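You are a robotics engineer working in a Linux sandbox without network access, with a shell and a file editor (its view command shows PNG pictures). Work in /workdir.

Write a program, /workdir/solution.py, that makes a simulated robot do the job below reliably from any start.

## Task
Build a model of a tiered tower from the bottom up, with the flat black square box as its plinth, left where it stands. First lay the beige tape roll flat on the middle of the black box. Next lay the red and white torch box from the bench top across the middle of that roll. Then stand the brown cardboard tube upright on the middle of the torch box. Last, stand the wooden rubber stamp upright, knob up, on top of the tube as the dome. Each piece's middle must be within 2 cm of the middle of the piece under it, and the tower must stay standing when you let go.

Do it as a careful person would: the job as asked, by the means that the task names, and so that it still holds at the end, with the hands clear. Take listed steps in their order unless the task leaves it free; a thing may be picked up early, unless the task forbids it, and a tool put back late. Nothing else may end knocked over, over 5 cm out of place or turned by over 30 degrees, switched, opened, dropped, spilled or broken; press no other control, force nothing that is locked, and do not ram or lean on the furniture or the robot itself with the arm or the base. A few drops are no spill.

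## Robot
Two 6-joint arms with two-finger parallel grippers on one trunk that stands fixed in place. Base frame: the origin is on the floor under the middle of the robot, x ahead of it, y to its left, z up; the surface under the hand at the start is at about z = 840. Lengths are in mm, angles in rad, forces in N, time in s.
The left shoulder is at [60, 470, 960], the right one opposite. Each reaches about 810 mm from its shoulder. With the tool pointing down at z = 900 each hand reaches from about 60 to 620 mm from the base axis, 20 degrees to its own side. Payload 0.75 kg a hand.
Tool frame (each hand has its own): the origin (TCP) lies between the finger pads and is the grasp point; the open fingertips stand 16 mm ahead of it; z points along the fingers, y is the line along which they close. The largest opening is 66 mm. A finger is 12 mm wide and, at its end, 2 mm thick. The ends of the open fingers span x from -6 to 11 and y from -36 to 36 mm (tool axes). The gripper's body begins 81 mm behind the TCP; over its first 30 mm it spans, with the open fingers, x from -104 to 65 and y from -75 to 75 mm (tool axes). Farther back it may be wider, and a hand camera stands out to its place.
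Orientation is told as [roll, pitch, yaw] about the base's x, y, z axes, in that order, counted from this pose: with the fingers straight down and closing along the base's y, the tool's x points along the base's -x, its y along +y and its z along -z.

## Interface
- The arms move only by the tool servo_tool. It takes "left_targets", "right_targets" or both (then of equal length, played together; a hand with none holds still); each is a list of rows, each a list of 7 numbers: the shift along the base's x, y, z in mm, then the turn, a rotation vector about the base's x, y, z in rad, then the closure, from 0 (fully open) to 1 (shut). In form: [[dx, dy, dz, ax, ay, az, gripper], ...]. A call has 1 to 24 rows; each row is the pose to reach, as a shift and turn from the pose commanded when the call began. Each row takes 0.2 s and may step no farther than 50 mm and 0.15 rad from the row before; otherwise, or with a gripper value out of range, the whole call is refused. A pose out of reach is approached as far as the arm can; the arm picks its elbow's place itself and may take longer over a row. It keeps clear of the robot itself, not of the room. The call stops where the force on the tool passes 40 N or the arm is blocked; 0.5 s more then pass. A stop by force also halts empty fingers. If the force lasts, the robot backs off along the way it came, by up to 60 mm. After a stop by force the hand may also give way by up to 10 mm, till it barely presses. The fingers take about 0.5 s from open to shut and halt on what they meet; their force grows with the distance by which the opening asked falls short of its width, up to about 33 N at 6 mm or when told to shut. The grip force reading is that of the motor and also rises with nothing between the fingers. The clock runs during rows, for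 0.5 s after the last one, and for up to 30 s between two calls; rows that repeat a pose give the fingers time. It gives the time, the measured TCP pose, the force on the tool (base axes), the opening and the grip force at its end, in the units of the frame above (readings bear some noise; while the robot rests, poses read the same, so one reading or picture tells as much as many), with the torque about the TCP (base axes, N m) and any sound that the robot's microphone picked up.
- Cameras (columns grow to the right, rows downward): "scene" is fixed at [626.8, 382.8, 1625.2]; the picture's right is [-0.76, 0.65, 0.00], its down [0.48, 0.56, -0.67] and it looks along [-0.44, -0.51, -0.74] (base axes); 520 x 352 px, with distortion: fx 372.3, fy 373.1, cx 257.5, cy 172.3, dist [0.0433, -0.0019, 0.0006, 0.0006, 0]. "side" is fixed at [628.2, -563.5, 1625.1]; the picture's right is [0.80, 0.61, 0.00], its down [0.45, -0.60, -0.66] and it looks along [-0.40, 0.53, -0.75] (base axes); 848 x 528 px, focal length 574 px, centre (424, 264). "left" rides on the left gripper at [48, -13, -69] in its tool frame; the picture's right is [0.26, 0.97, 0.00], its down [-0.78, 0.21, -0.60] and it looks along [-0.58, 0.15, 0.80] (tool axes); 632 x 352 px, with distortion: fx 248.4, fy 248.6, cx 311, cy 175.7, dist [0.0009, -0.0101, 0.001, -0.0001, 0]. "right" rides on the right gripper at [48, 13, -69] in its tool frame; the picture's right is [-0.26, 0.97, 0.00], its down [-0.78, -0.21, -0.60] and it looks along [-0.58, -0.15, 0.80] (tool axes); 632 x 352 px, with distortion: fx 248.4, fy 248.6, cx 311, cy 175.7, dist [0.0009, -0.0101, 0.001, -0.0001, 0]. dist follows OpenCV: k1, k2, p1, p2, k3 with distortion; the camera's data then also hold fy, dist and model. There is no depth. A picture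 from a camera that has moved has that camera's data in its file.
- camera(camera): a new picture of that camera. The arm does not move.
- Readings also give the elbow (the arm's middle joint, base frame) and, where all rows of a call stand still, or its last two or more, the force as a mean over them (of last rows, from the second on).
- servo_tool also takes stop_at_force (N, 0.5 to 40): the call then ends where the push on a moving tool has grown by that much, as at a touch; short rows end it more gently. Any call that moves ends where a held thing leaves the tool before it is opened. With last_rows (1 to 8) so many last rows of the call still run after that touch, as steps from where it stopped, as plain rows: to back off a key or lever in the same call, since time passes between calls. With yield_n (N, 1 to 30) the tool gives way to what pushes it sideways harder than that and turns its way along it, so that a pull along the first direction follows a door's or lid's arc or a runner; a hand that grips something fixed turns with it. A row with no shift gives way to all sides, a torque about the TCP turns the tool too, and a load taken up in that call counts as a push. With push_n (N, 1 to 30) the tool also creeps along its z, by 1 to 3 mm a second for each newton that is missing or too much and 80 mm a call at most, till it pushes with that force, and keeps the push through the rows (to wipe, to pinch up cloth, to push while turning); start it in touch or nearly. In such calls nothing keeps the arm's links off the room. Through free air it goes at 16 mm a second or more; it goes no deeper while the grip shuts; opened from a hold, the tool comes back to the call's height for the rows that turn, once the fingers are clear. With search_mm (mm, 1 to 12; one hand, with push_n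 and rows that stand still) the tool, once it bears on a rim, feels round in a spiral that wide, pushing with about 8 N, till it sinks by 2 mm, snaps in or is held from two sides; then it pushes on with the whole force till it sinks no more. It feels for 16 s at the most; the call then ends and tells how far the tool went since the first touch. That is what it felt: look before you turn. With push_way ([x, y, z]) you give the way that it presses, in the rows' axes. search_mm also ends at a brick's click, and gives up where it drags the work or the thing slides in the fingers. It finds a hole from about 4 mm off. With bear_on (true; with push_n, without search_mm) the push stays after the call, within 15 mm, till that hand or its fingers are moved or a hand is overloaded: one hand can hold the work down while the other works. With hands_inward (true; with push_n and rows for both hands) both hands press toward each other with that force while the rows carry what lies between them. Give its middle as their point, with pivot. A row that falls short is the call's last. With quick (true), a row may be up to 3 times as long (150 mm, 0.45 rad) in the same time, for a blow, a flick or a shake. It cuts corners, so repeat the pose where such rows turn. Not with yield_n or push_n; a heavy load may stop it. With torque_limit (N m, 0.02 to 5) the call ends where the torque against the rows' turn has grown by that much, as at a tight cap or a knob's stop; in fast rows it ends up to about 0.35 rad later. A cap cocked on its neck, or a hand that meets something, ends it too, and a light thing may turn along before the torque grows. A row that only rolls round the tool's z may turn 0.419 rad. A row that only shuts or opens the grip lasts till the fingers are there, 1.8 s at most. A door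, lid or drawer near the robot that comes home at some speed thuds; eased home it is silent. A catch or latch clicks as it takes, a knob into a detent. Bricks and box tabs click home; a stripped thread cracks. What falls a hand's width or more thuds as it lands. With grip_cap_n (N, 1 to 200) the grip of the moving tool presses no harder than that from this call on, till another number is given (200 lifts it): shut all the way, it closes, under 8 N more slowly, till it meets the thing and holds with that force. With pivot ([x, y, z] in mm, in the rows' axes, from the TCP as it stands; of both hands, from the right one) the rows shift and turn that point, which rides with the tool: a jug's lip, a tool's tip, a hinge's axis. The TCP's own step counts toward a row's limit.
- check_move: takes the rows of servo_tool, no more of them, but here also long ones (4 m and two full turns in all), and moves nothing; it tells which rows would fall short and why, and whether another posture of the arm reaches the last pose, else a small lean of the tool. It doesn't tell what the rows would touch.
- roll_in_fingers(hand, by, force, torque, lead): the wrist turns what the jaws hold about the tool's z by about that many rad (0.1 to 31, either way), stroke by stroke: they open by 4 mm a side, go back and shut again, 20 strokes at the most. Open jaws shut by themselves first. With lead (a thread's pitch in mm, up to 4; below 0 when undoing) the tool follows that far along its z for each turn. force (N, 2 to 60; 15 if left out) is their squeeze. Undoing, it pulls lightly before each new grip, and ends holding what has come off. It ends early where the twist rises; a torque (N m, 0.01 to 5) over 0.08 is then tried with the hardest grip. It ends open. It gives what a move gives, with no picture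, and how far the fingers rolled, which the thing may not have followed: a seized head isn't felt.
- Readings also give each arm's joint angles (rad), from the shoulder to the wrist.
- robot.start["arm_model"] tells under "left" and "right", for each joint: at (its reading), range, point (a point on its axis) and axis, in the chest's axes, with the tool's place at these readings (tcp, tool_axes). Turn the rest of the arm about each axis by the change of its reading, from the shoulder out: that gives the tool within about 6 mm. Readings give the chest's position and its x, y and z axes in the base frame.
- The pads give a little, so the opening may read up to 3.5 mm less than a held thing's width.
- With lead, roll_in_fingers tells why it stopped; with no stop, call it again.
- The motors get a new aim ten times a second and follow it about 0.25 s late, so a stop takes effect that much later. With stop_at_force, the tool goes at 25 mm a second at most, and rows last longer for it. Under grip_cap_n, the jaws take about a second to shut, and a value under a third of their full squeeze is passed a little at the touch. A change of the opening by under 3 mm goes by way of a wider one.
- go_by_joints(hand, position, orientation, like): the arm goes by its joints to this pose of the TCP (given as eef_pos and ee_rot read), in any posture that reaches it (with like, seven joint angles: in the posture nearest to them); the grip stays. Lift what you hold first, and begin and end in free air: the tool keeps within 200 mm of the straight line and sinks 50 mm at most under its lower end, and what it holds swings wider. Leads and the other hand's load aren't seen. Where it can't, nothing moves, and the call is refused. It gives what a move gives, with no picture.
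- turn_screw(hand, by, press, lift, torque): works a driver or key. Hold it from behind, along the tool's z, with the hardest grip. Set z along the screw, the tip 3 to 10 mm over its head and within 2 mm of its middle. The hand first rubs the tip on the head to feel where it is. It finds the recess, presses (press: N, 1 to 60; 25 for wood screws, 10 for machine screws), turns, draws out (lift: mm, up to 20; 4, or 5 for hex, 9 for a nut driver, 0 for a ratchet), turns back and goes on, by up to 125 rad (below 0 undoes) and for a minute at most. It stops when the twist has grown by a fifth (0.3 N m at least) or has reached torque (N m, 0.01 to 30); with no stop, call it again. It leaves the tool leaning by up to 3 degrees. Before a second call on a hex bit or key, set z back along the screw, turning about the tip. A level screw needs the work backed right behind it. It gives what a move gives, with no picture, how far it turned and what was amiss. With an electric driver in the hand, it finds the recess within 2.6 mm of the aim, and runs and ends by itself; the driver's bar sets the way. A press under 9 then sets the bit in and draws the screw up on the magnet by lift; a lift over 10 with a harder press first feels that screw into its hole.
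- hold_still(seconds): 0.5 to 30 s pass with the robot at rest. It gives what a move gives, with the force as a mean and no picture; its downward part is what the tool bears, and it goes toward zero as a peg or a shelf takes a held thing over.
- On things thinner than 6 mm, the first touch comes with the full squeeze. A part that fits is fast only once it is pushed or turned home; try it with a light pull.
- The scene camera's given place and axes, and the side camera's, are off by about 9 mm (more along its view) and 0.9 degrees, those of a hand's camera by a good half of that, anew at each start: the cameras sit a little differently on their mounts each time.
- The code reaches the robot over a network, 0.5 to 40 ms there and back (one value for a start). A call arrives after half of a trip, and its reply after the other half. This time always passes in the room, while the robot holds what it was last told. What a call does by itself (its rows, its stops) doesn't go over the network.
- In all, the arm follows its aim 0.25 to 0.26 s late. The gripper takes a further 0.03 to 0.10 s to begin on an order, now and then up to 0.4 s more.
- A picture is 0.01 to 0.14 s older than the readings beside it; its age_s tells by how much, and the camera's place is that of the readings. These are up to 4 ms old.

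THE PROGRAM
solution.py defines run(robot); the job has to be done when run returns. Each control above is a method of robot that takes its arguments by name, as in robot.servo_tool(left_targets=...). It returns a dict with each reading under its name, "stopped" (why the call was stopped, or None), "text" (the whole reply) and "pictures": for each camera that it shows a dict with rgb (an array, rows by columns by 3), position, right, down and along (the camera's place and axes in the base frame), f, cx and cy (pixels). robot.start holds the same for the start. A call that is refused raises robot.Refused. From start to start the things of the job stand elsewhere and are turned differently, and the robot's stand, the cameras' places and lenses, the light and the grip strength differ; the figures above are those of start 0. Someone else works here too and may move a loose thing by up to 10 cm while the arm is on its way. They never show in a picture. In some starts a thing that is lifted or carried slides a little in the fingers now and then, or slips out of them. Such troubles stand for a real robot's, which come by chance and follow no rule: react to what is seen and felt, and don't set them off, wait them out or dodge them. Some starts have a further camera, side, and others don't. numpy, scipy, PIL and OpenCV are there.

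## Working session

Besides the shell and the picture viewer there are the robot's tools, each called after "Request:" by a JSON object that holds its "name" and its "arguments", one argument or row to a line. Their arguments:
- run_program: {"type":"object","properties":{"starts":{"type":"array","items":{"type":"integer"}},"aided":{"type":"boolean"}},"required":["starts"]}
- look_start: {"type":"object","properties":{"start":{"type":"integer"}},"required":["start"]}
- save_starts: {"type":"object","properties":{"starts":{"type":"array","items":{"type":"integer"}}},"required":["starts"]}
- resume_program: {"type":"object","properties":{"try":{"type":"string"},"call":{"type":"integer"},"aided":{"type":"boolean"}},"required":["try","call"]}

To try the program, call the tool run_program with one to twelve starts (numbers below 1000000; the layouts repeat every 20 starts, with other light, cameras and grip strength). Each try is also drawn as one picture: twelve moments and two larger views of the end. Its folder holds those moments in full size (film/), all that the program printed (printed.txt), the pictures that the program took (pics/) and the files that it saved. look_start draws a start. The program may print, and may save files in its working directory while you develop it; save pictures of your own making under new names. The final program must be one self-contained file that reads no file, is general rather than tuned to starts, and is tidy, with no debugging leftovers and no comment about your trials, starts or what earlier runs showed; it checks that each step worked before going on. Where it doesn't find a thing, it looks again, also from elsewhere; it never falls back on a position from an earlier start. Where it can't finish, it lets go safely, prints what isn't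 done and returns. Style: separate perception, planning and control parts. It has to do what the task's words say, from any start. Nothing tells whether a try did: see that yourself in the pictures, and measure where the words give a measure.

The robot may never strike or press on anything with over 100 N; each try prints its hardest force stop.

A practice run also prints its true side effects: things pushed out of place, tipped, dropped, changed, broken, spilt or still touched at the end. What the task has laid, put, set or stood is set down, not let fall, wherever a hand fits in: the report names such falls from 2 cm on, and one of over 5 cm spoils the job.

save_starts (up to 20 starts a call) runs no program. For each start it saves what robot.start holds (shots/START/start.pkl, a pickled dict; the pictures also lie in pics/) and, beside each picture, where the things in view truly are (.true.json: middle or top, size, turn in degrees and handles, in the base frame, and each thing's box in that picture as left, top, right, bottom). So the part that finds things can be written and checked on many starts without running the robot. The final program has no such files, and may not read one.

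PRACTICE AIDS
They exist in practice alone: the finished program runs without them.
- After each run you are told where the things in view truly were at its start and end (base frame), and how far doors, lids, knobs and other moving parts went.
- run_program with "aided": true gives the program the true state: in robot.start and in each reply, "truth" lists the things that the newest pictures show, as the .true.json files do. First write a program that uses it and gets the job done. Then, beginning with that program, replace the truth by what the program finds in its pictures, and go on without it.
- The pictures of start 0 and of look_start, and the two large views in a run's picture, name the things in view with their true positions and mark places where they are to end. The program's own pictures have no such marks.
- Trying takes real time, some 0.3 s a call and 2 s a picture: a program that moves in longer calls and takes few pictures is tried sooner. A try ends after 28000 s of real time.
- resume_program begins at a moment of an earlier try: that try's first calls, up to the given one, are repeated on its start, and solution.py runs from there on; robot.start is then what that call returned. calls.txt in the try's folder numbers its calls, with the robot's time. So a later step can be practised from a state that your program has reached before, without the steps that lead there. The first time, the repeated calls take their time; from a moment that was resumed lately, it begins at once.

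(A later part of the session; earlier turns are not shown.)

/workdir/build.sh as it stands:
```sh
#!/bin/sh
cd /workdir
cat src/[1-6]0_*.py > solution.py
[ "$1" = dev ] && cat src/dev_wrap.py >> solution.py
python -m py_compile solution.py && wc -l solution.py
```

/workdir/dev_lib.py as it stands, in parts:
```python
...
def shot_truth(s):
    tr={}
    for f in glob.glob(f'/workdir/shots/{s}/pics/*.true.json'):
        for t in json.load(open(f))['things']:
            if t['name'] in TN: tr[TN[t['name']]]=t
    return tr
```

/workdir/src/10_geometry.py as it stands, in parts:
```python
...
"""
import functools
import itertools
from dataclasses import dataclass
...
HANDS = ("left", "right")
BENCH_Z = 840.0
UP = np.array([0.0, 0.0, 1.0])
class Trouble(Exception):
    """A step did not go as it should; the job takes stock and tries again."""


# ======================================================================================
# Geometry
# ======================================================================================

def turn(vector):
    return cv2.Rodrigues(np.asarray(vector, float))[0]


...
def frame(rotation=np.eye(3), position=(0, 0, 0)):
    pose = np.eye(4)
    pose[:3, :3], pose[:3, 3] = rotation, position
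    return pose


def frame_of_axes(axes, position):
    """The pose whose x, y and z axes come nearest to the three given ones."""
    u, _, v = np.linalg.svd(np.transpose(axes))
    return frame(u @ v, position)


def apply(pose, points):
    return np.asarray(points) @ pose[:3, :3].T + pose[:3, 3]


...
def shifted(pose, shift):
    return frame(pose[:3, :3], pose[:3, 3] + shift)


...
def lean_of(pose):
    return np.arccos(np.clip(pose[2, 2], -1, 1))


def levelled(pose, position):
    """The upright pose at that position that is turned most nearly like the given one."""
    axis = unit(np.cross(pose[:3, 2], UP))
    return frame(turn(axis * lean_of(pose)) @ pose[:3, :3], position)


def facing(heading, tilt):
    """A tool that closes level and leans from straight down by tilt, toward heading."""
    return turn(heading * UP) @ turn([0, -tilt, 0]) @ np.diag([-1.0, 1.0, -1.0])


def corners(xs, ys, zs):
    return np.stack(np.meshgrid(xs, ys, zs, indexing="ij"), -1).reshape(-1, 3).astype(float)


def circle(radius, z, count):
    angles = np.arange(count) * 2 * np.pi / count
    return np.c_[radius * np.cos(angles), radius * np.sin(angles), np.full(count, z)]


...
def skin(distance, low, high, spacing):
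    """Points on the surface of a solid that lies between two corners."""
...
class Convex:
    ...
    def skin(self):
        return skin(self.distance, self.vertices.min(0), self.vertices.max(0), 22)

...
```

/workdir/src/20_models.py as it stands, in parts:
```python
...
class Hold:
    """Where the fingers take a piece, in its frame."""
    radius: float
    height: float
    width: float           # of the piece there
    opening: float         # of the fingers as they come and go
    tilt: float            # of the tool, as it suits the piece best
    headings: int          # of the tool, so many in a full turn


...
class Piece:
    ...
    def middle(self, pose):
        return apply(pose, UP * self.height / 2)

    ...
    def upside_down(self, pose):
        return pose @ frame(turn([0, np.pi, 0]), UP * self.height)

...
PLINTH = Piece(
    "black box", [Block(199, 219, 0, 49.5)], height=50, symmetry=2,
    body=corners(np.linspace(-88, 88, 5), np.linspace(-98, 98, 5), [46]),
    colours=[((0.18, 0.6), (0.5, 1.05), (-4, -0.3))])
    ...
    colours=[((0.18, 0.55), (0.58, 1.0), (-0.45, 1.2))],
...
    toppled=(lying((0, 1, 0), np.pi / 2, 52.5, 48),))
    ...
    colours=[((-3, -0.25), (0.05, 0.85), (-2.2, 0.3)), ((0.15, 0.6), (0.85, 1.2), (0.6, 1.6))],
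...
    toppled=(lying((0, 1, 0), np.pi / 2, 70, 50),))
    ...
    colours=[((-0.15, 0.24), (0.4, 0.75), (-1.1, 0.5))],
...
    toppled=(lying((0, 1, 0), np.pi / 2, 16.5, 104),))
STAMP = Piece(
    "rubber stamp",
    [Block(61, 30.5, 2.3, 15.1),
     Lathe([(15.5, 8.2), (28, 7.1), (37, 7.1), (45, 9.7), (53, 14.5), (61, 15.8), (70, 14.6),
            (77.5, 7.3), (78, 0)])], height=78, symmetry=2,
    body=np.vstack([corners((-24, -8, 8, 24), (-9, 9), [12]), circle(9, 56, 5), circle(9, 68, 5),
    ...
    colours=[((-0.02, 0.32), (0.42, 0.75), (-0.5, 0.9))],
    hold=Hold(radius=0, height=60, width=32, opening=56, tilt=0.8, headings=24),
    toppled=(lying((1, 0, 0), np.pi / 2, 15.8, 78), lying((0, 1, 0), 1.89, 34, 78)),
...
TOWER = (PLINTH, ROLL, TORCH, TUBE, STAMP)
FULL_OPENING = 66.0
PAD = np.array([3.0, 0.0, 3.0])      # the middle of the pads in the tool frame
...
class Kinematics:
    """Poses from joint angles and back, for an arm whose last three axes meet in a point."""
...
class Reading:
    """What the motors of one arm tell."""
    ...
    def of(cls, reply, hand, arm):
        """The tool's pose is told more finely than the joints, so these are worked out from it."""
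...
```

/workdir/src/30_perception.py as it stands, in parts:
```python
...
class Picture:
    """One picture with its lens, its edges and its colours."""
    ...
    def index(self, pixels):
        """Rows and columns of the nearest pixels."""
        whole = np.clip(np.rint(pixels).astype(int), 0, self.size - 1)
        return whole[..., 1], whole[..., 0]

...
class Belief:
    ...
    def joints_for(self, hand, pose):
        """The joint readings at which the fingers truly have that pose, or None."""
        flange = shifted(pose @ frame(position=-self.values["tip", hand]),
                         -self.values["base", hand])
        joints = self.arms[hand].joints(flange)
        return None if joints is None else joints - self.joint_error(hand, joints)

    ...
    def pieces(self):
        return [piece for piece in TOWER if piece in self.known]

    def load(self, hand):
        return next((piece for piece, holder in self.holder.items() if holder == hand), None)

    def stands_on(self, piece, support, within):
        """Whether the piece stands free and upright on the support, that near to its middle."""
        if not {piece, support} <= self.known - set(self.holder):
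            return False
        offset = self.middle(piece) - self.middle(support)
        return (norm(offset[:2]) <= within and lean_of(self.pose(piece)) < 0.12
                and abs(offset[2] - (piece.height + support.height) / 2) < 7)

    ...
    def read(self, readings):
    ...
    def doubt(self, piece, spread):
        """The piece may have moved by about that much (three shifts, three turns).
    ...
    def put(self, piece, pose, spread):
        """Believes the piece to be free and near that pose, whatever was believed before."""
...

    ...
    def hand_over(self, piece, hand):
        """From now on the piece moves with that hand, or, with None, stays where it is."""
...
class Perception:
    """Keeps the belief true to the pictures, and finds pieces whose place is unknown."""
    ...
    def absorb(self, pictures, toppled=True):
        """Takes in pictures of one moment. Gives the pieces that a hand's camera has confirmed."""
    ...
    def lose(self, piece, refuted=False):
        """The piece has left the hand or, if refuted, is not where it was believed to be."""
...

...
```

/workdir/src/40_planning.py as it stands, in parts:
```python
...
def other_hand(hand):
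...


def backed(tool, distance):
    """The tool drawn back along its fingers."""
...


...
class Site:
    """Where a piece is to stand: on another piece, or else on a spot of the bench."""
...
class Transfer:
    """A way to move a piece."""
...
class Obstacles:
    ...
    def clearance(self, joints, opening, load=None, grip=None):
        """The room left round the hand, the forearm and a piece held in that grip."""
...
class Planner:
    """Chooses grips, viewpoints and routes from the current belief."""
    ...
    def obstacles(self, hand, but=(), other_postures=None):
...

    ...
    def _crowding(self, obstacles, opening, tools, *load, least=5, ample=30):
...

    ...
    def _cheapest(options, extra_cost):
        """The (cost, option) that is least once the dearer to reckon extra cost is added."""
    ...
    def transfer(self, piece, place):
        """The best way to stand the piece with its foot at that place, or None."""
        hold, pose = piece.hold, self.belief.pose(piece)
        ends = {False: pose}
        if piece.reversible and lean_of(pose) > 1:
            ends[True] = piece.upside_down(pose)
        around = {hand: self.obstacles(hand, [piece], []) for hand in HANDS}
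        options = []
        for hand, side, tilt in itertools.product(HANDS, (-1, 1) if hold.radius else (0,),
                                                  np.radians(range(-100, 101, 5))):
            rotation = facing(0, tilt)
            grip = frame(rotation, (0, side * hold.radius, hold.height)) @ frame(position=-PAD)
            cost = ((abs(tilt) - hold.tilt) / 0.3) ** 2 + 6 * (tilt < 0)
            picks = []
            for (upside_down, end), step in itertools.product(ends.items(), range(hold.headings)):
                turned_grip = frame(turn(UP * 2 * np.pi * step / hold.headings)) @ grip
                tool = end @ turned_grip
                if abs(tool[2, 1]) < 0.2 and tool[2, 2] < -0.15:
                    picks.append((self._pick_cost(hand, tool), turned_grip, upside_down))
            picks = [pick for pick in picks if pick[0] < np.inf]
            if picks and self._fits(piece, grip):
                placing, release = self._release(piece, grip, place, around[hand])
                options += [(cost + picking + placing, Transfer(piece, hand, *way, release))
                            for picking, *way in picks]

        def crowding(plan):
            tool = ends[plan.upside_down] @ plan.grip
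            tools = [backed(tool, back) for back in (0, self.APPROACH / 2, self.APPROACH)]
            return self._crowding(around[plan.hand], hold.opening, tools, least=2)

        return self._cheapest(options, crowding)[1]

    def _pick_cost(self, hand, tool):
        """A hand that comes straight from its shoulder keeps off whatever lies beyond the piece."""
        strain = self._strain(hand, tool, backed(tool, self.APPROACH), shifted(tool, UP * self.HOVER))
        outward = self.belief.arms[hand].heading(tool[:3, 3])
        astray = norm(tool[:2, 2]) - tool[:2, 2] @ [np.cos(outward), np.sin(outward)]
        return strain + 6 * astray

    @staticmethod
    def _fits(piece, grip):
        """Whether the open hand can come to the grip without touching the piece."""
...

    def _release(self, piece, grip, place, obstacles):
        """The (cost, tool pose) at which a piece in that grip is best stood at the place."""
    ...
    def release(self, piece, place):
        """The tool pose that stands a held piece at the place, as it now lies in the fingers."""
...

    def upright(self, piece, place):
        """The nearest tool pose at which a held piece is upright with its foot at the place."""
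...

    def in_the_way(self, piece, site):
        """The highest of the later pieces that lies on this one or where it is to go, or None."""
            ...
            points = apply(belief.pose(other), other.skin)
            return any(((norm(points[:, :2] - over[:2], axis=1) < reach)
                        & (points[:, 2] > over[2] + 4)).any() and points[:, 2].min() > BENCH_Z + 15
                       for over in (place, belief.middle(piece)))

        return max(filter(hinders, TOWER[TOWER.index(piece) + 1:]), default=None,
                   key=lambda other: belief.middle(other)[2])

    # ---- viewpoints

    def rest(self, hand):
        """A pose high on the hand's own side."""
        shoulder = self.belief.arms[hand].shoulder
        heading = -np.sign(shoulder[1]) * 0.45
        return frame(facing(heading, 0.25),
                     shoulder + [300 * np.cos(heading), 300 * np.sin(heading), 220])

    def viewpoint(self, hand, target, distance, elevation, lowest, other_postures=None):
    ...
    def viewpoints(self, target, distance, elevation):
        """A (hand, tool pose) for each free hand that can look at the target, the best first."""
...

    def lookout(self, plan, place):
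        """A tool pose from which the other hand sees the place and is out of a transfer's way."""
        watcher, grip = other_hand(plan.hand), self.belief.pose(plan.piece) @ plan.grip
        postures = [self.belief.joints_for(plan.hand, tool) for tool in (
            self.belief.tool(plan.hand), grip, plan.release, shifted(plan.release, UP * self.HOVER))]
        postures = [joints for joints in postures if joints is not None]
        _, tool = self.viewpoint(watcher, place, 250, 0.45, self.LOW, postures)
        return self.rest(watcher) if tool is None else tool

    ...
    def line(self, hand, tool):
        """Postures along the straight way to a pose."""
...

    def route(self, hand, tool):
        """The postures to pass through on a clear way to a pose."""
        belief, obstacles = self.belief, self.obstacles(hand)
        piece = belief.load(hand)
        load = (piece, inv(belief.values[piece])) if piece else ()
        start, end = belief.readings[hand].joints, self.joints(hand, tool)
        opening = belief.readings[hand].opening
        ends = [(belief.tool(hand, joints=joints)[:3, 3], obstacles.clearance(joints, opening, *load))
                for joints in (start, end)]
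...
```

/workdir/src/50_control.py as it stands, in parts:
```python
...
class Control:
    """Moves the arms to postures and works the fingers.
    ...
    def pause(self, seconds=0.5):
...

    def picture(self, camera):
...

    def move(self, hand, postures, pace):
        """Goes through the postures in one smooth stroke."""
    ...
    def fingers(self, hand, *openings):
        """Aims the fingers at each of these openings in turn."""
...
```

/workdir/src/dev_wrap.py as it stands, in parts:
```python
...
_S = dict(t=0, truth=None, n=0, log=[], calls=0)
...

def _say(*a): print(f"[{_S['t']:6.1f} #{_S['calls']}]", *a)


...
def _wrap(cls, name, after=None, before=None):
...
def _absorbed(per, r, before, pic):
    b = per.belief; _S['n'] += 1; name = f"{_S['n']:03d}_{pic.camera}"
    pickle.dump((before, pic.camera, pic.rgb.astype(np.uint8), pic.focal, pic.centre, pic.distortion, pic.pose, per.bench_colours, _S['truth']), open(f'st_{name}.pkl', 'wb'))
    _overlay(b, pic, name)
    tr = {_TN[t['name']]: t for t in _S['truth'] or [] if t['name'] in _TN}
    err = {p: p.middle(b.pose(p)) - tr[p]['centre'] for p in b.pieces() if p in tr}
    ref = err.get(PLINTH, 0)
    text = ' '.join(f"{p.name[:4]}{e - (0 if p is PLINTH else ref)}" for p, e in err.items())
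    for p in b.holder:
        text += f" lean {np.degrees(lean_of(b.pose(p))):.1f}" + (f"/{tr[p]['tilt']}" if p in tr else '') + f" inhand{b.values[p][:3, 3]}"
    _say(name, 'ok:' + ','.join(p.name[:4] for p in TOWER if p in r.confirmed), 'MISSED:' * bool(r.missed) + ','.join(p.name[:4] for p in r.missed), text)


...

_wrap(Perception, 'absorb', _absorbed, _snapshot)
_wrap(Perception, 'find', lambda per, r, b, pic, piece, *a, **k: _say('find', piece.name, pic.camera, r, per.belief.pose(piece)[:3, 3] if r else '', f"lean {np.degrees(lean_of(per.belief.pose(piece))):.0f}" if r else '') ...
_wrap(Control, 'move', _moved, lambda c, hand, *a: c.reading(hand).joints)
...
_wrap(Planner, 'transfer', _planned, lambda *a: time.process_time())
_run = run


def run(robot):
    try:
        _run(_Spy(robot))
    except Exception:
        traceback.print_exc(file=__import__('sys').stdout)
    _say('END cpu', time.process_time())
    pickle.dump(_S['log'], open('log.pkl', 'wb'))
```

```bash
cd /workdir && python - <<'EOF'
p='src/40_planning.py'; s=open(p).read()
s=s.replace('''    # ---- viewpoints
''','''    def free_spots(self, piece, homes):
        """Spots of the bench with room for the piece, where pieces have stood or close by."""
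        belief, here = self.belief, self.belief.middle(piece)
        reach = norm(piece.skin[:, :2], axis=1).max() + 25
        others = self.obstacles(HANDS[0], [piece]).things[:, :2]
        spots = [home + shift for shift in np.vstack([np.zeros(3), circle(45, 0, 4)])
                 for home in sorted(homes, key=lambda home: norm(home - here))]
        return [spot for spot in spots if norm(others - spot[:2], axis=1).min() > reach
                and (lean_of(belief.pose(piece)) > 1 or norm((spot - here)[:2]) > 40)]

    # ---- viewpoints
''')
s=s.replace('''    def lookout(self, plan, place):''','''    def search_targets(self, last_place):
        """Points of the bench to look at for a lost piece, the likeliest first."""
        targets = list(corners((380, 600), (-450, -150, 150, 450), [BENCH_Z]))
        if last_place is None:
            return targets
        below = np.r_[last_place[:2], BENCH_Z + 30]
        return [below, *sorted(targets, key=lambda target: norm(target - below))]

    def lookout(self, plan, place):''')
s=s.replace('''    def route(self, hand, tool):''','''    def way_out(self, hand):
        """Poses that take a hand back along its fingers and up, if it is among the pieces."""
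        tool, reading = self.belief.tool(hand), self.belief.readings[hand]
        way = []
        if (tool[2, 3] < self.LOW - 15
                or self.obstacles(hand, other_postures=[]).clearance(reading.joints, reading.opening) < 25):
            way.append(tool := backed(tool, self.APPROACH))
        if way and tool[2, 3] < self.HIGH:
            way.append(shifted(tool, UP * (self.HIGH - tool[2, 3])))
        return [tool for tool in way if self.belief.joints_for(hand, tool) is not None]

    def route(self, hand, tool):''')
open(p,'w').write(s)
p='src/10_geometry.py'; s=open(p).read()
s=s.replace('''    """A step did not go as it should; the job takes stock and tries again."""
''','''    """A step did not go as it should; the job takes stock and tries again."""


class Impasse(Exception):
    """There is no way to go on with the job."""
''').replace("import functools\n","import contextlib\nimport functools\n")
open(p,'w').write(s)
EOF
cat > src/60_job.py <<'EOF'
class Skills:
    """Looking, taking and setting down. Each step is checked; one that fails raises Trouble."""
    MOVED = 15              # mm that a piece may be from where its grip was planned
    LINED_UP = 5.0          # mm that a held piece may be beside its place
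    PRESS = 1.5             # mm that a piece is lowered beyond its support
    # The stages of an approach: mm short of the grip, and the leeway along the tool's axes
    STAGES = ((50, (8, 3, 15)), (22, (8, 3, 15)), (0, (3.5, 3, 4.5)))
    # How far a piece may shift and turn: in the fingers, along the tool's axes, and when let go
    WHEN_GRIPPED = (2, 2.5, 2, 0.03, 0.03, 0.04)
    WHEN_CARRIED = (4, 0.7, 6, 0.02, 0.06, 0.02)
    WHEN_LOWERED = (1, 0.3, 1.5, 0.008, 0.02, 0.008)
    WHEN_LET_GO = (3, 3, 1, 0.01, 0.01, 0.05)

    def __init__(self, control, perception, planner, fixed_cameras):
        self.control, self.perception, self.planner = control, perception, planner
        self.fixed_cameras = fixed_cameras
        self.taken_from = {}        # the pose of each held piece before it was lifted

    @property
    def belief(self):
        return self.perception.belief

    # ---- moving

    def travel(self, hand, tool):
        for posture in self.planner.route(hand, tool):
            self.control.move(hand, [posture], Control.BRISK)

    def glide(self, hand, tool):
        far = norm(tool[:3, 3] - self.belief.tool(hand)[:3, 3]) > 15
        self.control.move(hand, self.planner.line(hand, tool),
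                          Control.CAREFUL if far else Control.GENTLE)

    def park(self, *hands):
        for hand in hands:
            if norm(self.belief.tool(hand)[:3, 3] - self.planner.rest(hand)[:3, 3]) > 30:
                self.travel(hand, self.planner.rest(hand))

    def make_safe(self):
        """After any trouble: gets both hands empty, open and out from among the pieces."""
        self.control.pause()
        for hand in HANDS:
            piece = self.belief.load(hand)
            if piece and self._holds(hand):
                self._put_back(piece)
            elif piece:
                self.perception.lose(piece)
            for tool in self.planner.way_out(hand):
                self.glide(hand, tool)
            self.control.fingers(hand, FULL_OPENING)

    # ---- looking

    def look(self, *cameras):
        """Gives the pieces that are confirmed to be where they are then believed to be."""
        self.control.pause()
        return self.perception.absorb([self.control.picture(camera) for camera in cameras])

    def inspect(self, piece):
        """Looks at a piece from near by, from two places if need be; else it counts as lost."""
        for distance, elevation in ((270, 0.75), (330, 0.35)):
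            for hand, tool in self.planner.viewpoints(self.belief.middle(piece), distance, elevation)[:1]:
                self.travel(hand, tool)
                if piece in self.look(hand, *self.fixed_cameras):
                    return
            self.park(*HANDS)
        self.perception.lose(piece, refuted=True)
        raise Trouble(f"the {piece.name} is not where it was")

    def search(self, piece):
        """Looks from ever more places till the piece is found."""
        self.park(*HANDS)
        self.look(*self.fixed_cameras, *HANDS)
        for target in self.planner.search_targets(self.perception.last_places.get(piece)):
            if piece in self.belief.known:
                return
            for hand, tool in self.planner.viewpoints(target, 330, 0.9)[:1]:
                self.park(other_hand(hand))
                self.travel(hand, tool)
                self.look(hand, *self.fixed_cameras)
        if piece not in self.belief.known:
            raise Impasse(f"the {piece.name} cannot be found")

    # ---- taking

    def take(self, plan, site):
        """Posts the other hand to watch the site, then grips and lifts the piece."""
        hand, piece, watcher = plan.hand, plan.piece, other_hand(plan.hand)
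        planned_at = self.belief.middle(piece)

        def look_for_grip():
            if piece not in self.look(hand):
                self.perception.suspect.add(piece)
                raise Trouble(f"the {piece.name} is not seen where it should be")
            if norm(self.belief.middle(piece) - planned_at) > self.MOVED:
                raise Trouble(f"the {piece.name} has moved")
            return self.belief.pose(piece) @ plan.grip

        if plan.upside_down:
            self.belief.put(piece, piece.upside_down(self.belief.pose(piece)), self.WHEN_LET_GO)
        self.travel(watcher, self.planner.lookout(plan, site.place(self.belief)))
        self.look(watcher)
        if site.support in self.perception.suspect:
            raise Trouble(f"the {site.support.name} is not seen where it should be")
        _, viewpoint = self.planner.viewpoint(hand, planned_at, 270, 0.75, Planner.LOW)
        if viewpoint is not None:
            self.travel(hand, viewpoint)
            self.look(hand)
        self.travel(hand, backed(self.belief.pose(piece) @ plan.grip, Planner.APPROACH))
        self.control.fingers(hand, piece.hold.opening)
        grip = look_for_grip()
        for back, leeway in self.STAGES:
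            for _ in range(3):
                self.glide(hand, backed(grip, back))
                grip = look_for_grip()
                error = apply(inv(backed(grip, back)), self.belief.tool(hand)[:3, 3])
                misfit = (abs(error) / leeway).max()
                if misfit < 1:
                    break
            if misfit > 2:
                raise Trouble(f"the fingers could not be lined up with the {piece.name}")
        self._grip(hand, piece)
        self.glide(hand, shifted(self.belief.tool(hand), UP * 35))
        self._watch(piece, self.WHEN_CARRIED, hand)

    def _grip(self, hand, piece):
        width = piece.hold.width
        self.control.fingers(hand, width + 5, width - 2, 0)
        if not -8 < self.control.reading(hand).opening - width < 5:
            self.control.fingers(hand, piece.hold.opening)
            self.perception.suspect.add(piece)
            raise Trouble(f"the fingers did not close on the {piece.name}")
        self.taken_from[piece] = self.belief.pose(piece)
        self.belief.hand_over(piece, hand)
        self.belief.doubt(piece, self.WHEN_GRIPPED)

    def _holds(self, hand):
        return self.control.reading(hand).opening > 0.4 * self.belief.load(hand).hold.width

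    def _watch(self, piece, spread, *cameras):
        """Looks how a held piece now lies in the fingers. Gives the confirmed pieces."""
        self.belief.doubt(piece, spread)
        confirmed = self.look(*cameras)
        if not self._holds(self.belief.holder[piece]):
            raise Trouble(f"the {piece.name} has slipped out")
        return confirmed

    # ---- setting down

    def stand(self, piece, site):
        """Lowers a held piece upright on to the site, steered by both hands' cameras."""
        hand, pushes = self.belief.holder[piece], 0
        for step in range(14):
            place, tool, pose = site.place(self.belief), self.belief.tool(hand), self.belief.pose(piece)
            aside, gap, spread = pose[:2, 3] - place[:2], pose[2, 3] - place[2], self.WHEN_LOWERED
            amiss = norm(aside) > self.LINED_UP + 2 * (gap < 3) or lean_of(pose) > 0.05
            if step == 0 or norm(aside) > 25:
                self.travel(hand, shifted(self.planner.release(piece, place), UP * Planner.HOVER))
                spread = self.WHEN_CARRIED
            elif amiss and gap < 3:
                self.glide(hand, shifted(tool, UP * 12))
                pushes = 0
            elif amiss or gap > 20:
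                self.glide(hand, self.planner.upright(piece, place + UP * np.clip(gap - 4, 8, 14)))
            elif gap > 1 + 1.5 * pushes:
                self.glide(hand, shifted(tool, np.r_[-aside * (gap > 5), -gap - self.PRESS]))
                pushes += 1
            else:
                self._let_go(piece, levelled(pose, np.r_[pose[:2, 3], place[2]]))
                return
            confirmed = self._watch(piece, spread, other_hand(hand), hand)
            if piece not in confirmed or site.support in self.perception.suspect:
                raise Trouble(f"the {piece.name} cannot be seen over its place")
        raise Trouble(f"the {piece.name} could not be lined up")

    def _put_back(self, piece):
        """Returns a held piece to where it was taken from."""
        def tool_at(height):
            return shifted(self.taken_from[piece] @ inv(self.belief.values[piece]), UP * height)

        hand = self.belief.holder[piece]
        if norm(tool_at(0)[:2, 3] - self.belief.tool(hand)[:2, 3]) > 20:
            self.travel(hand, tool_at(Planner.HOVER))
        self._watch(piece, self.WHEN_CARRIED, hand)
        self.glide(hand, tool_at(12))
        self._watch(piece, self.WHEN_LOWERED, hand)
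        with contextlib.suppress(Trouble):
            self.glide(hand, tool_at(-self.PRESS))
        self._let_go(piece, self.belief.pose(piece))

    def _let_go(self, piece, pose):
        hand = self.belief.holder[piece]
        width = self.control.reading(hand).opening
        self.belief.put(piece, pose, self.WHEN_LET_GO)
        self.perception.suspect.add(piece)
        self.control.fingers(hand, width - 1, width + 4, width + 10, piece.hold.opening)
        self.glide(hand, backed(self.belief.tool(hand), Planner.APPROACH))
        self.control.fingers(hand, FULL_OPENING)
        self.look(other_hand(hand), hand)


# ======================================================================================
# The job
# ======================================================================================

class Job:
    """Takes stock, moves the next piece, and goes on until the tower is seen to stand."""
    MOST_STEPS = 26
    # mm that a piece may be off the middle of the one under it: the topmost, and a lower one
    CENTRED, CENTRED_ENOUGH = 12, 17

    def __init__(self, robot):
        start = robot.start
        chest = frame_of_axes(start["chest axes"], start["chest position"])
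        arms = {hand: Kinematics(start["arm_model"][hand], chest) for hand in HANDS}
        readings = {hand: Reading.of(start, hand, arms[hand]) for hand in HANDS}
        pictures = {camera: Picture(camera, data) for camera, data in start["pictures"].items()}
        self.fixed_cameras = sorted(set(pictures) - set(HANDS))
        self.perception = Perception(arms, readings, pictures)
        self.planner = Planner(self.perception)
        self.skills = Skills(Control(robot, self.perception), self.perception, self.planner,
                             self.fixed_cameras)
        self.homes = {}         # the spot of the bench where each piece first stood
        for camera in [*self.fixed_cameras, *HANDS]:
            self.perception.absorb([pictures[camera]], toppled=False)

    @property
    def belief(self):
        return self.perception.belief

    def run(self):
        troubled = False
        for _ in range(self.MOST_STEPS):
            try:
                if troubled:
                    self.skills.make_safe()
                troubled = False
                if self.step():
                    print("Done: the tower stands.")
                    return
            except Trouble as trouble:
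                print(f"Taking stock: {trouble}.")
                troubled = True
            except Impasse as impasse:
                print(f"Cannot go on: {impasse}.")
                break
        self.give_up()

    def step(self):
        """Does the next thing that is needed. True once the tower is seen to stand."""
        self.take_stock()
        piece = self.first_amiss()
        if piece is None:
            return self.stands_alone()
        site = Site(TOWER[TOWER.index(piece) - 1])
        hindrance = self.planner.in_the_way(piece, site)
        if hindrance or not self.carry(piece, site):
            self.set_aside(hindrance or piece)
        return False

    def take_stock(self):
        for piece in TOWER:
            if piece not in self.belief.known:
                self.skills.search(piece)
        for piece in reversed(TOWER):
            if piece in self.perception.suspect:
                self.skills.inspect(piece)
        for piece in TOWER[1:]:
            pose = self.belief.pose(piece)
            if lean_of(pose) < 0.1 and pose[2, 3] < BENCH_Z + 10:
                self.homes.setdefault(piece, np.r_[pose[:2, 3], BENCH_Z])

    def first_amiss(self):
        for support, piece, upper in zip(TOWER, TOWER[1:], [*TOWER[2:], None]):
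            bears = self.belief.stands_on(upper, piece, self.CENTRED_ENOUGH)
            if not self.belief.stands_on(piece, support, self.CENTRED_ENOUGH if bears else self.CENTRED):
                return piece
        return None

    def carry(self, piece, site):
        """Moves the piece to the site; False if there is no grip for that."""
        plan = self.planner.transfer(piece, site.place(self.belief))
        if plan is not None:
            self.skills.take(plan, site)
            self.skills.stand(piece, site)
        return plan is not None

    def set_aside(self, piece):
        spots = self.planner.free_spots(piece, self.homes.values())
        if not any(self.carry(piece, Site(spot=spot)) for spot in spots[:6]):
            raise Impasse(f"there is no way to take the {piece.name}")

    def stands_alone(self):
        """Takes the hands away, the nearer one first, and looks whether the tower still stands."""
        top = self.belief.middle(STAMP)
        for hand in sorted(HANDS, key=lambda hand: norm(self.belief.tool(hand)[:3, 3] - top)):
            self.skills.park(hand)
            self.skills.look(*self.fixed_cameras, *HANDS)
        return not self.perception.suspect and self.first_amiss() is None

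    def give_up(self):
        for clear_away in (self.skills.make_safe, lambda: self.skills.park(*HANDS)):
            with contextlib.suppress(Trouble):
                clear_away()
        for support, piece in itertools.pairwise(TOWER):
            if not self.belief.stands_on(piece, support, self.CENTRED_ENOUGH):
                print(f"Not done: the {piece.name} is not on the middle of the {support.name}.")


def run(robot):
    Job(robot).run()
EOF
python - <<'EOF'
p='/workdir/src/dev_wrap.py'; s=open(p).read()
s=s.replace('''def _say(*a): print(f"[{_S['t']:6.1f} #{_S['calls']}]", *a)''','''_LOG = open('log.txt', 'w')
_print = print


def _say(*a): _print(f"[{_S['t']:6.1f} #{_S['calls']}]", *a, file=_LOG, flush=True)


def print(*a):
    _say('!!', *a); _print(f"[{_S['t']:.0f}]", *a)''')
s=s.replace('''    pickle.dump((before, pic.camera''','''    confirmed, missed = r
    pickle.dump((before, pic.camera''')
s=s.replace("if p in r.confirmed), 'MISSED:' * bool(r.missed) + ','.join(p.name[:4] for p in r.missed)","if p in confirmed), 'MISSED:' * bool(missed) + ','.join(p.name[:4] for p in missed)")
s=s.replace("_wrap(Perception, 'absorb', _absorbed, _snapshot)","_wrap(Perception, '_follow', _absorbed, _snapshot)")
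s=s.replace('''_wrap(Perception, 'find', lambda per, r, b, pic, piece, *a, **k: _say('find', piece.name, pic.camera, r,''','''_wrap(Perception, '_find', lambda per, r, b, pics, piece, *a, **k: _say('FIND', piece.name, [p.camera for p in pics], r,''')
s=s.replace("traceback.print_exc(file=__import__('sys').stdout)","print(traceback.format_exc())")
s=s.replace('''_run = run
''','''for _n in ('make_safe', 'inspect', 'search', 'take', 'stand', '_put_back', '_let_go'):
    _wrap(Skills, _n, None, lambda sk, *a, _n=_n: _say('==', _n, getattr(getattr(a[0], 'piece', a[0]), 'name', '') if a else ''))
_run = run
''')
s=s.replace("text = ' '.join(f\"{p.name[:4]}{e - (0 if p is PLINTH else ref)}\" for p, e in err.items())","text = ' '.join(f\"{p.name[:4]}{e - (0 if p is PLINTH else ref)}\" for p, e in err.items() if p in b.holder or p in b.loose or p in missed or norm(e - ref) > 4)")
open(p,'w').write(s)
EOF
./build.sh dev; cat dev_plan.py | head -40
```

```text
1994 solution.py
from dev_lib import *
import os
np.set_printoptions(precision=1)
def perceived(s):
    st=pickle.load(open(f'shots/{s}/start.pkl','rb')); tr=shot_truth(s)
    arms,P,per=setup(st)
    for p,t in tr.items():
        yaw=np.radians(t['yaw']); per.belief.put(p,frame(turn(UP*yaw),(*t['centre'][:2],840)),np.zeros(6))
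    return per
for s in map(int,sys.argv[1:]):
    per=perceived(s); pl=Planner(per); b=per.belief
    for sup,p in zip(TOWER,TOWER[1:]):
        t=time.process_time(); place=sup.top(b.pose(sup)); r=pl.transfer(p,place)
        if r is None: print(s,p.name,'NONE'); b.put(p,frame(position=place),np.zeros(6)); continue
        tool=b.pose(p)@r.grip; ob=pl.obstacles(r.hand,[p],[]); arm=b.arms[r.hand]
        q,q2=b.joints_for(r.hand,tool),b.joints_for(r.hand,r.release)
        post=[q,q2]; w=other_hand(r.hand); c,v=pl.viewpoint(w,place,250,.45,990,post)
        print(s,f"{p.name[:6]} {r.hand:5s} tilt {np.degrees(np.arccos(-r.grip[2, 2])):.0f} head {np.degrees(heading_of(tool)):4.0f}({np.degrees(arm.heading(tool[:3,3])):4.0f}) -> {np.degrees(heading_of(r.release)):4.0f}({np.degrees(arm.heading(place)):4.0f})",q[3:],q2[3:],f'slack {arm.slack(tool):.0f} {arm.slack(r.release):.0f} room {ob.clearance(q,p.hold.opening):.0f} {ob.clearance(q2,p.hold.opening):.0f} view {c:.1f} {time.process_time()-t:.1f}s',flush=True)
        b.put(p,r.release@inv(r.grip),np.zeros(6))
```

```bash
cd /workdir && export OMP_NUM_THREADS=1; (python dev_plan.py 0 1 2 3 4 5 > v/p1.txt 2>&1 &); python dev_plan.py 11 12 13 14 > v/p2.txt 2>&1; sleep 25; cut -c1-150 v/p1.txt v/p2.txt
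cat > dev_init.py <<'EOF'
from dev_lib import *
class R: pass
for s in map(int,sys.argv[1:]):
    r=R(); r.start=pickle.load(open(f'shots/{s}/start.pkl','rb')); tr=shot_truth(s); t=time.process_time()
    j=Job(r); b=j.belief
    print(s,list(r.start['pictures']),' '.join(f"{p.name[:4]} {norm(b.middle(p)-tr[p]['centre']):.0f}" if p in b.known else p.name+' NONE' for p in TOWER),'suspect',[p.name for p in j.perception.suspect],f'{time.process_time()-t:.0f}s',flush=True)
EOF
python dev_init.py 0 1 2
```

```text
0 tape r left  tilt 15 head  -48( -49) ->  -92( -56) [-0.   0.7  0. ] [ 0.2  1.2 -0.7] slack 220 51 room 14 12 view 4.1 8.1s
0 torch  right tilt 15 head   90(  25) ->   65(  53) [ 0.4  0.8 -1.5] [ 0.1  1.2 -0.2] slack 311 57 room 12 12 view 1.7 14.0s
0 cardbo left  tilt 35 head  -37( -38) ->  -56( -56) [-0.   0.4  0. ] [-0.  1. -0.] slack 177 56 room 27 37 view 1.9 4.2s
0 rubber right tilt 45 head   -0(  26) ->   53(  53) [-1.   0.5  1.4] [-0.  1. -0.] slack 196 68 room 44 39 view 1.3 3.1s
1 tape r left  tilt 15 head  -37( -41) ->  -90( -54) [-0.   0.7  0.1] [ 0.2  1.3 -0.6] slack 249 42 room 14 13 view 4.1 4.3s
1 torch  right tilt 20 head   90(  38) ->   51(  51) [ 0.4  0.8 -1.3] [ 0.   1.1 -0. ] slack 203 61 room 11 12 view 1.3 9.2s
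1 cardbo left  tilt 40 head  -12( -30) ->  -54( -54) [-0.6  0.5  0.9] [ 0.   0.9 -0. ] slack 167 65 room 48 37 view 1.8 2.7s
1 rubber right tilt 50 head   60(  32) ->   51(  51) [ 1.2  0.5 -1.6] [ 0.   0.9 -0. ] slack 169 73 room 21 39 view 1.2 2.1s
2 tape r left  tilt 15 head  -46( -50) ->  -88( -52) [-0.   0.7  0.1] [ 0.2  1.2 -0.7] slack 238 52 room 14 13 view 4.2 6.9s
2 torch  right tilt 25 head   90(  31) ->   52(  52) [ 0.6  0.8 -1.7] [-0.  1. -0.] slack 291 57 room 11 11 view 1.3 7.9s
2 cardbo left  tilt 35 head  -29( -26) ->  -52( -52) [ 0.1  0.4 -0.1] [ 0.  1. -0.] slack 179 57 room 48 37 view 2.0 3.0s
2 rubber right tilt 50 head   45(  20) ->   52(  52) [ 1.3  0.5 -1.7] [-0.   0.9 -0. ] slack 206 55 room 47 39 view 1.2 2.2s
3 tape r left  tilt 15 head  -42( -46) ->  -53( -53) [-0.   0.6  0.1] [-0.   1.   0.1] slack 279 101 room 14 13 view 3.9 9.8s
3 torch  right tilt 30 head   90(  43) ->   82(  58) [ 0.8  0.7 -1.6] [ 0.3  1.  -0.6] slack 273 53 room 11 11 view 1.4 13.3s
3 cardbo left  tilt 35 head  -61( -33) ->  -53( -53) [ 0.6  0.6 -1.1] [ 0.   0.9 -0. ] slack 193 118 room 20 39 view 1.8 4.7s
3 rubber right tilt 55 head   60(  33) ->   58(  58) [ 1.7  0.5 -2.1] [ 0.   0.8 -0. ] slack 248 62 room 47 42 view 0.8 2.6s
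4 tape r left  tilt 15 head  -35( -40) ->  -58( -46) [-0.   0.7  0.1] [ 0.   1.1 -0.2] slack 237 59 room 14 12 view 3.9 8.8s
4 torch  right tilt 40 head   90(  36) ->   52(  52) [ 1.   0.8 -2. ] [ 0.   0.8 -0. ] slack 246 51 room 11 10 view 1.1 4.8s
4 cardbo left  tilt 35 head  -29( -27) ->  -46( -46) [ 0.1  0.4 -0.1] [-0.  1. -0.] slack 178 71 room 41 38 view 2.2 4.2s
4 rubber right tilt 65 head   60(  33) ->   52(  52) [ 1.7  0.6 -2.1] [ 0.   0.5 -0. ] slack 133 52 room 32 48 view 0.9 1.1s
5 tape r left  tilt 15 head  -50( -46) ->  -88( -52) [ 0.   0.6 -0.1] [ 0.2  1.2 -0.7] slack 268 46 room 14 12 view 4.1 6.5s
5 torch  right tilt 25 head   90(  36) ->   75(  51) [ 0.6  0.7 -1.6] [ 0.2  1.1 -0.5] slack 286 57 room 11 11 view 1.5 10.4s
5 cardbo left  tilt 40 head  -48( -29) ->  -52( -52) [ 0.7  0.4 -1. ] [ 0.   0.9 -0. ] slack 190 68 room 48 38 view 1.8 3.0s
5 rubber right tilt 50 head   -0(  26) ->   51(  51) [-1.3  0.5  1.7] [-0.   0.9 -0. ] slack 199 62 room 39 39 view 1.2 2.1s
11 tape r left  tilt 15 head  -14(  -9) ->  -48( -48) [ 0.   0.6 -0.1] [ 0.   0.9 -0.1] slack 322 196 room 14 12 view 2.1 21.4s
11 torch  left  tilt 35 head  -90( -69) ->  -60( -48) [ 0.4  0.8 -0.6] [ 0.3  0.5 -0.5] slack 49 246 room 11 10 view 9.1 17.9s
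11 cardbo left  tilt 30 head  -12(  -9) ->  -48( -48) [ 0.1  0.4 -0.1] [-0.   0.9 -0. ] slack 251 183 room 48 38 view 1.8 3.8s
11 rubber left  tilt 45 head  -15( -52) ->  -48( -48) [-0.7  0.8  1.2] [-0.   0.9 -0. ] slack 55 163 room 19 38 view 2.2 3.9s
12 tape r left  tilt 15 head  -54( -49) ->  -88( -52) [ 0.   0.7 -0.1] [ 0.2  1.2 -0.7] slack 244 52 room 14 13 view 4.1 5.6s
12 torch  right tilt 30 head  -90(  36) ->   64(  52) [-0.4  1.5  2.5] [ 0.2  0.9 -0.3] slack 106 73 room 8 11 view 1.3 8.5s
12 cardbo left  tilt 35 head  -71( -39) ->  -52( -52) [ 0.6  0.7 -1.1] [ 0.  1. -0.] slack 161 57 room 19 37 view 2.0 4.0s
12 rubber right tilt 50 head   -0(  29) ->   52(  52) [-1.4  0.5  1.9] [ 0.   0.9 -0. ] slack 257 55 room 47 39 view 1.2 2.4s
13 tape roll NONE
13 torch  right tilt 10 head   90(  18) ->   47(  47) [ 0.2  0.8 -1.5] [-0.   1.3 -0. ] slack 297 80 room 12 12 view 1.4 15.8s
13 cardbo left  tilt 50 head  -66( -42) ->  -58( -58) [ 1.2  0.5 -1.5] [ 0.   0.7 -0. ] slack 160 53 room 30 39 view 1.4 3.5s
13 rubber right tilt 40 head   -0(  23) ->   47(  47) [-1.   0.4  1.3] [-0.   1.1 -0. ] slack 265 83 room 33 39 view 1.4 3.1s
14 tape r left  tilt 15 head  -37( -35) ->  -49( -49) [ 0.   0.7 -0. ] [-0.   1.1  0.1] slack 234 71 room 14 12 view 3.6 8.7s
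14 torch  right tilt 35 head   90(  34) ->   43(  55) [ 0.9  0.8 -1.9] [-0.2  0.9  0.3] slack 268 51 room 9 11 view 1.3 5.9s
14 cardbo left  tilt 35 head  -22( -29) ->  -49( -49) [-0.2  0.5  0.3] [ 0.   0.9 -0. ] slack 148 91 room 20 37 view 1.9 3.8s
14 rubber right tilt 60 head   -0(  33) ->   55(  55) [-1.7  0.7  2.3] [ 0.   0.7 -0. ] slack 287 55 room 40 45 view 0.9 2.6s
0 ['scene', 'right', 'left', 'side'] blac 2 tape 3 torc 2 card 2 rubb 1 suspect [] 12s
1 ['scene', 'right', 'left', 'side'] blac 4 tape 4 torc 5 card 3 rubb 5 suspect [] 11s
2 ['scene', 'right', 'left', 'side'] blac 6 tape 8 torc 4 card 8 rubb 5 suspect [] 9s
```

```bash
cd /workdir && python - <<'EOF'
p='src/20_models.py'; s=open(p).read()
s=s.replace('''    radius: float
    height: float
    width: float           # of the piece there
''','''    contacts: dict         # points for the middle of the pads, each with its cost
    width: float           # of the piece there
''')
s=s.replace("hold=Hold(radius=45, height=27, width=15, opening=40, tilt=0.4, headings=24),","""hold=Hold({(0, side, z): cost for side in (-45, 45) for z, cost in ((27, 0), (32, 1), (38, 5))},
              width=15, opening=46, tilt=0.4, headings=24),""")
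s=s.replace("hold=Hold(radius=0, height=25, width=50, opening=66, tilt=0.45, headings=2),","""hold=Hold({(0, 0, 25): 0, (0, 0, 33): 3, (-30, 0, 28): 8, (30, 0, 28): 8},
              width=50, opening=66, tilt=0.45, headings=2),""")
s=s.replace("hold=Hold(radius=0, height=62, width=33, opening=58, tilt=0.7, headings=24),","hold=Hold({(0, 0, 62): 0, (0, 0, 78): 4}, width=33, opening=58, tilt=0.7, headings=24),")
s=s.replace("hold=Hold(radius=0, height=60, width=32, opening=56, tilt=0.8, headings=24),","hold=Hold({(0, 0, 60): 0}, width=32, opening=56, tilt=0.8, headings=24),")
open(p,'w').write(s)
p='src/40_planning.py'; s=open(p).read()
i=s.index("        around = {hand: self.obstacles(hand, [piece], [])"); j=s.index("    def _pick_cost")
s=s[:i]+'''        around = {hand: self.obstacles(hand, [piece], []) for hand in HANDS}

        def grip(contact, tilt):
            return frame(facing(0, tilt), contact) @ frame(position=-PAD)

        @functools.cache
        def placing(hand, *way):
            if not self._fits(piece, grip(*way)):
                return np.inf, None
            return self._release(piece, grip(*way), place, around[hand])

        def further_cost(option):
            hand, way, tool, _ = option
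            cost = placing(hand, *way)[0]
            if cost == np.inf:
                return cost
            tools = [backed(tool, back) for back in (0, self.APPROACH / 2, self.APPROACH)]
            return cost + self._crowding(around[hand], hold.opening, tools, least=2)

        options = []
        for contact, tilt, upside_down, step in itertools.product(
                hold.contacts, np.radians(range(-100, 101, 5)), ends, range(hold.headings)):
            spin = frame(turn(UP * 2 * np.pi * step / hold.headings))
            tool = ends[upside_down] @ spin @ grip(contact, tilt)
            if abs(tool[2, 1]) < 0.2 and tool[2, 2] < -0.15:
                cost = hold.contacts[contact] + ((abs(tilt) - hold.tilt) / 0.3) ** 2 + 6 * (tilt < 0)
                options += [(cost + self._pick_cost(hand, tool), (hand, (contact, tilt), tool, upside_down))
                            for hand in HANDS]
        _, best = self._cheapest(options, further_cost)
        if best is None:
            return None
        hand, way, tool, upside_down = best
        return Transfer(piece, hand, inv(ends[upside_down]) @ tool, upside_down, placing(hand, *way)[1])

'''+s[j:]
open(p,'w').write(s)
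p='dev_plan.py'; s=open(p).read()
s=s.replace('tilt {np.degrees','at {apply(r.grip,PAD).round()} tilt {np.degrees')
open(p,'w').write(s)
EOF
export OMP_NUM_THREADS=1; (python dev_plan.py 0 3 4 6 7 > v/p1.txt 2>&1 &); python dev_plan.py 11 12 13 8 9 > v/p2.txt 2>&1; sleep 15; grep -hE "tape|torch" v/p1.txt v/p2.txt | cut -c1-160
```

```text
0 tape r left  at [22. 39. 32.] tilt 20 head  -33( -37) ->  -44( -56) [-0.1  0.6  0.1] [-0.1  1.1  0.2] slack 240 57 room 18 16 view 1.7 20.9s
0 torch  right at [-0. -0. 25.] tilt 15 head   90(  25) ->   53(  53) [ 0.4  0.8 -1.5] [-0.   1.2 -0. ] slack 311 58 room 12 11 view 1.4 5.8s
3 tape r left  at [45.  0. 32.] tilt 20 head  -42( -46) ->  -53( -53) [-0.1  0.5  0.1] [-0.   0.9  0.1] slack 295 117 room 18 16 view 4.5 30.4s
3 torch  right at [ 0. -0. 25.] tilt 30 head   90(  43) ->   82(  58) [ 0.8  0.7 -1.6] [ 0.3  1.  -0.6] slack 273 53 room 11 11 view 1.4 3.1s
4 tape r left  at [23. 39. 32.] tilt 20 head  -35( -40) ->  -58( -46) [-0.1  0.6  0.2] [ 0.1  1.  -0.2] slack 253 75 room 18 16 view 4.4 20.8s
4 torch  right at [ 0. -0. 25.] tilt 40 head   90(  36) ->   52(  52) [ 1.   0.8 -2. ] [ 0.   0.8 -0. ] slack 246 51 room 11 10 view 1.1 2.3s
6 tape r left  at [ 39. -22.  32.] tilt 20 head  -22( -27) ->  -27( -51) [-0.1  0.6  0.1] [-0.1  1.1  0.4] slack 237 55 room 18 16 view 1.8 17.9s
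6 torch  right at [ 0. -0. 25.] tilt 30 head   90(  23) ->   63(  51) [ 0.7  0.9 -1.9] [ 0.2  0.9 -0.3] slack 240 68 room 11 11 view 1.3 3.8s
7 tape r left  at [-39.  23.  32.] tilt 20 head  -53( -48) ->  -64( -52) [ 0.1  0.5 -0.2] [ 0.1  1.1 -0.2] slack 275 59 room 18 16 view 4.7 19.6s
7 torch  right at [-0. -0. 25.] tilt 25 head   90(  26) ->   52(  52) [ 0.6  0.8 -1.7] [ 0.  1. -0.] slack 253 57 room 11 11 view 1.3 4.7s
11 tape r left  at [-12. -43.  32.] tilt 20 head  -14(  -9) ->  -36( -48) [ 0.1  0.5 -0.2] [-0.1  0.7  0.2] slack 338 220 room 18 16 view 1.9 34.2s
11 torch  left  at [-0. -0. 25.] tilt 35 head  -90( -69) ->  -48( -48) [ 0.4  0.8 -0.6] [-0.   0.5 -0. ] slack 49 249 room 11 10 view 9.1 7.9s
12 tape r left  at [-23. -39.  32.] tilt 20 head  -54( -49) ->  -64( -52) [ 0.1  0.6 -0.2] [ 0.1  1.1 -0.2] slack 260 59 room 18 16 view 4.7 17.7s
12 torch  right at [ 0. -0. 25.] tilt 25 head  -90(  36) ->   52(  52) [-0.3  1.4  2.4] [ 0.  1. -0.] slack 115 57 room 6 11 view 1.3 10.9s
13 tape r left  at [  0. -45.  32.] tilt 30 head  -55( -43) ->  -34( -58) [ 0.4  0.4 -0.6] [-0.2  1.   0.5] slack 261 37 room 18 15 view 1.8 14.0s
13 torch  right at [-0. -0. 25.] tilt 10 head   90(  18) ->   71(  47) [ 0.2  0.8 -1.5] [ 0.1  1.3 -0.5] slack 297 77 room 12 12 view 2.2 8.3s
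8 tape r left  at [32. 32. 32.] tilt 20 head  -46( -44) ->  -64( -52) [ 0.   0.6 -0.1] [ 0.1  1.1 -0.2] slack 256 59 room 18 16 view 4.8 19.5s
8 torch  right at [-0. -0. 25.] tilt 25 head   90(  42) ->   64(  52) [ 0.6  0.7 -1.5] [ 0.1  1.1 -0.3] slack 297 55 room 11 10 view 1.3 4.8s
9 tape r left  at [-32. -32.  32.] tilt 20 head  -36( -42) ->  -53( -53) [-0.1  0.5  0.2] [-0.   0.9  0.1] slack 274 117 room 18 16 view 4.5 26.3s
9 torch  right at [ 0. -0. 25.] tilt 30 head   90(  51) ->   58(  58) [ 0.8  0.6 -1.5] [ 0.   0.9 -0. ] slack 309 63 room 11 10 view 1.4 5.3s
```

```bash
cd /workdir && ./build.sh dev
```

```text
2003 solution.py
```

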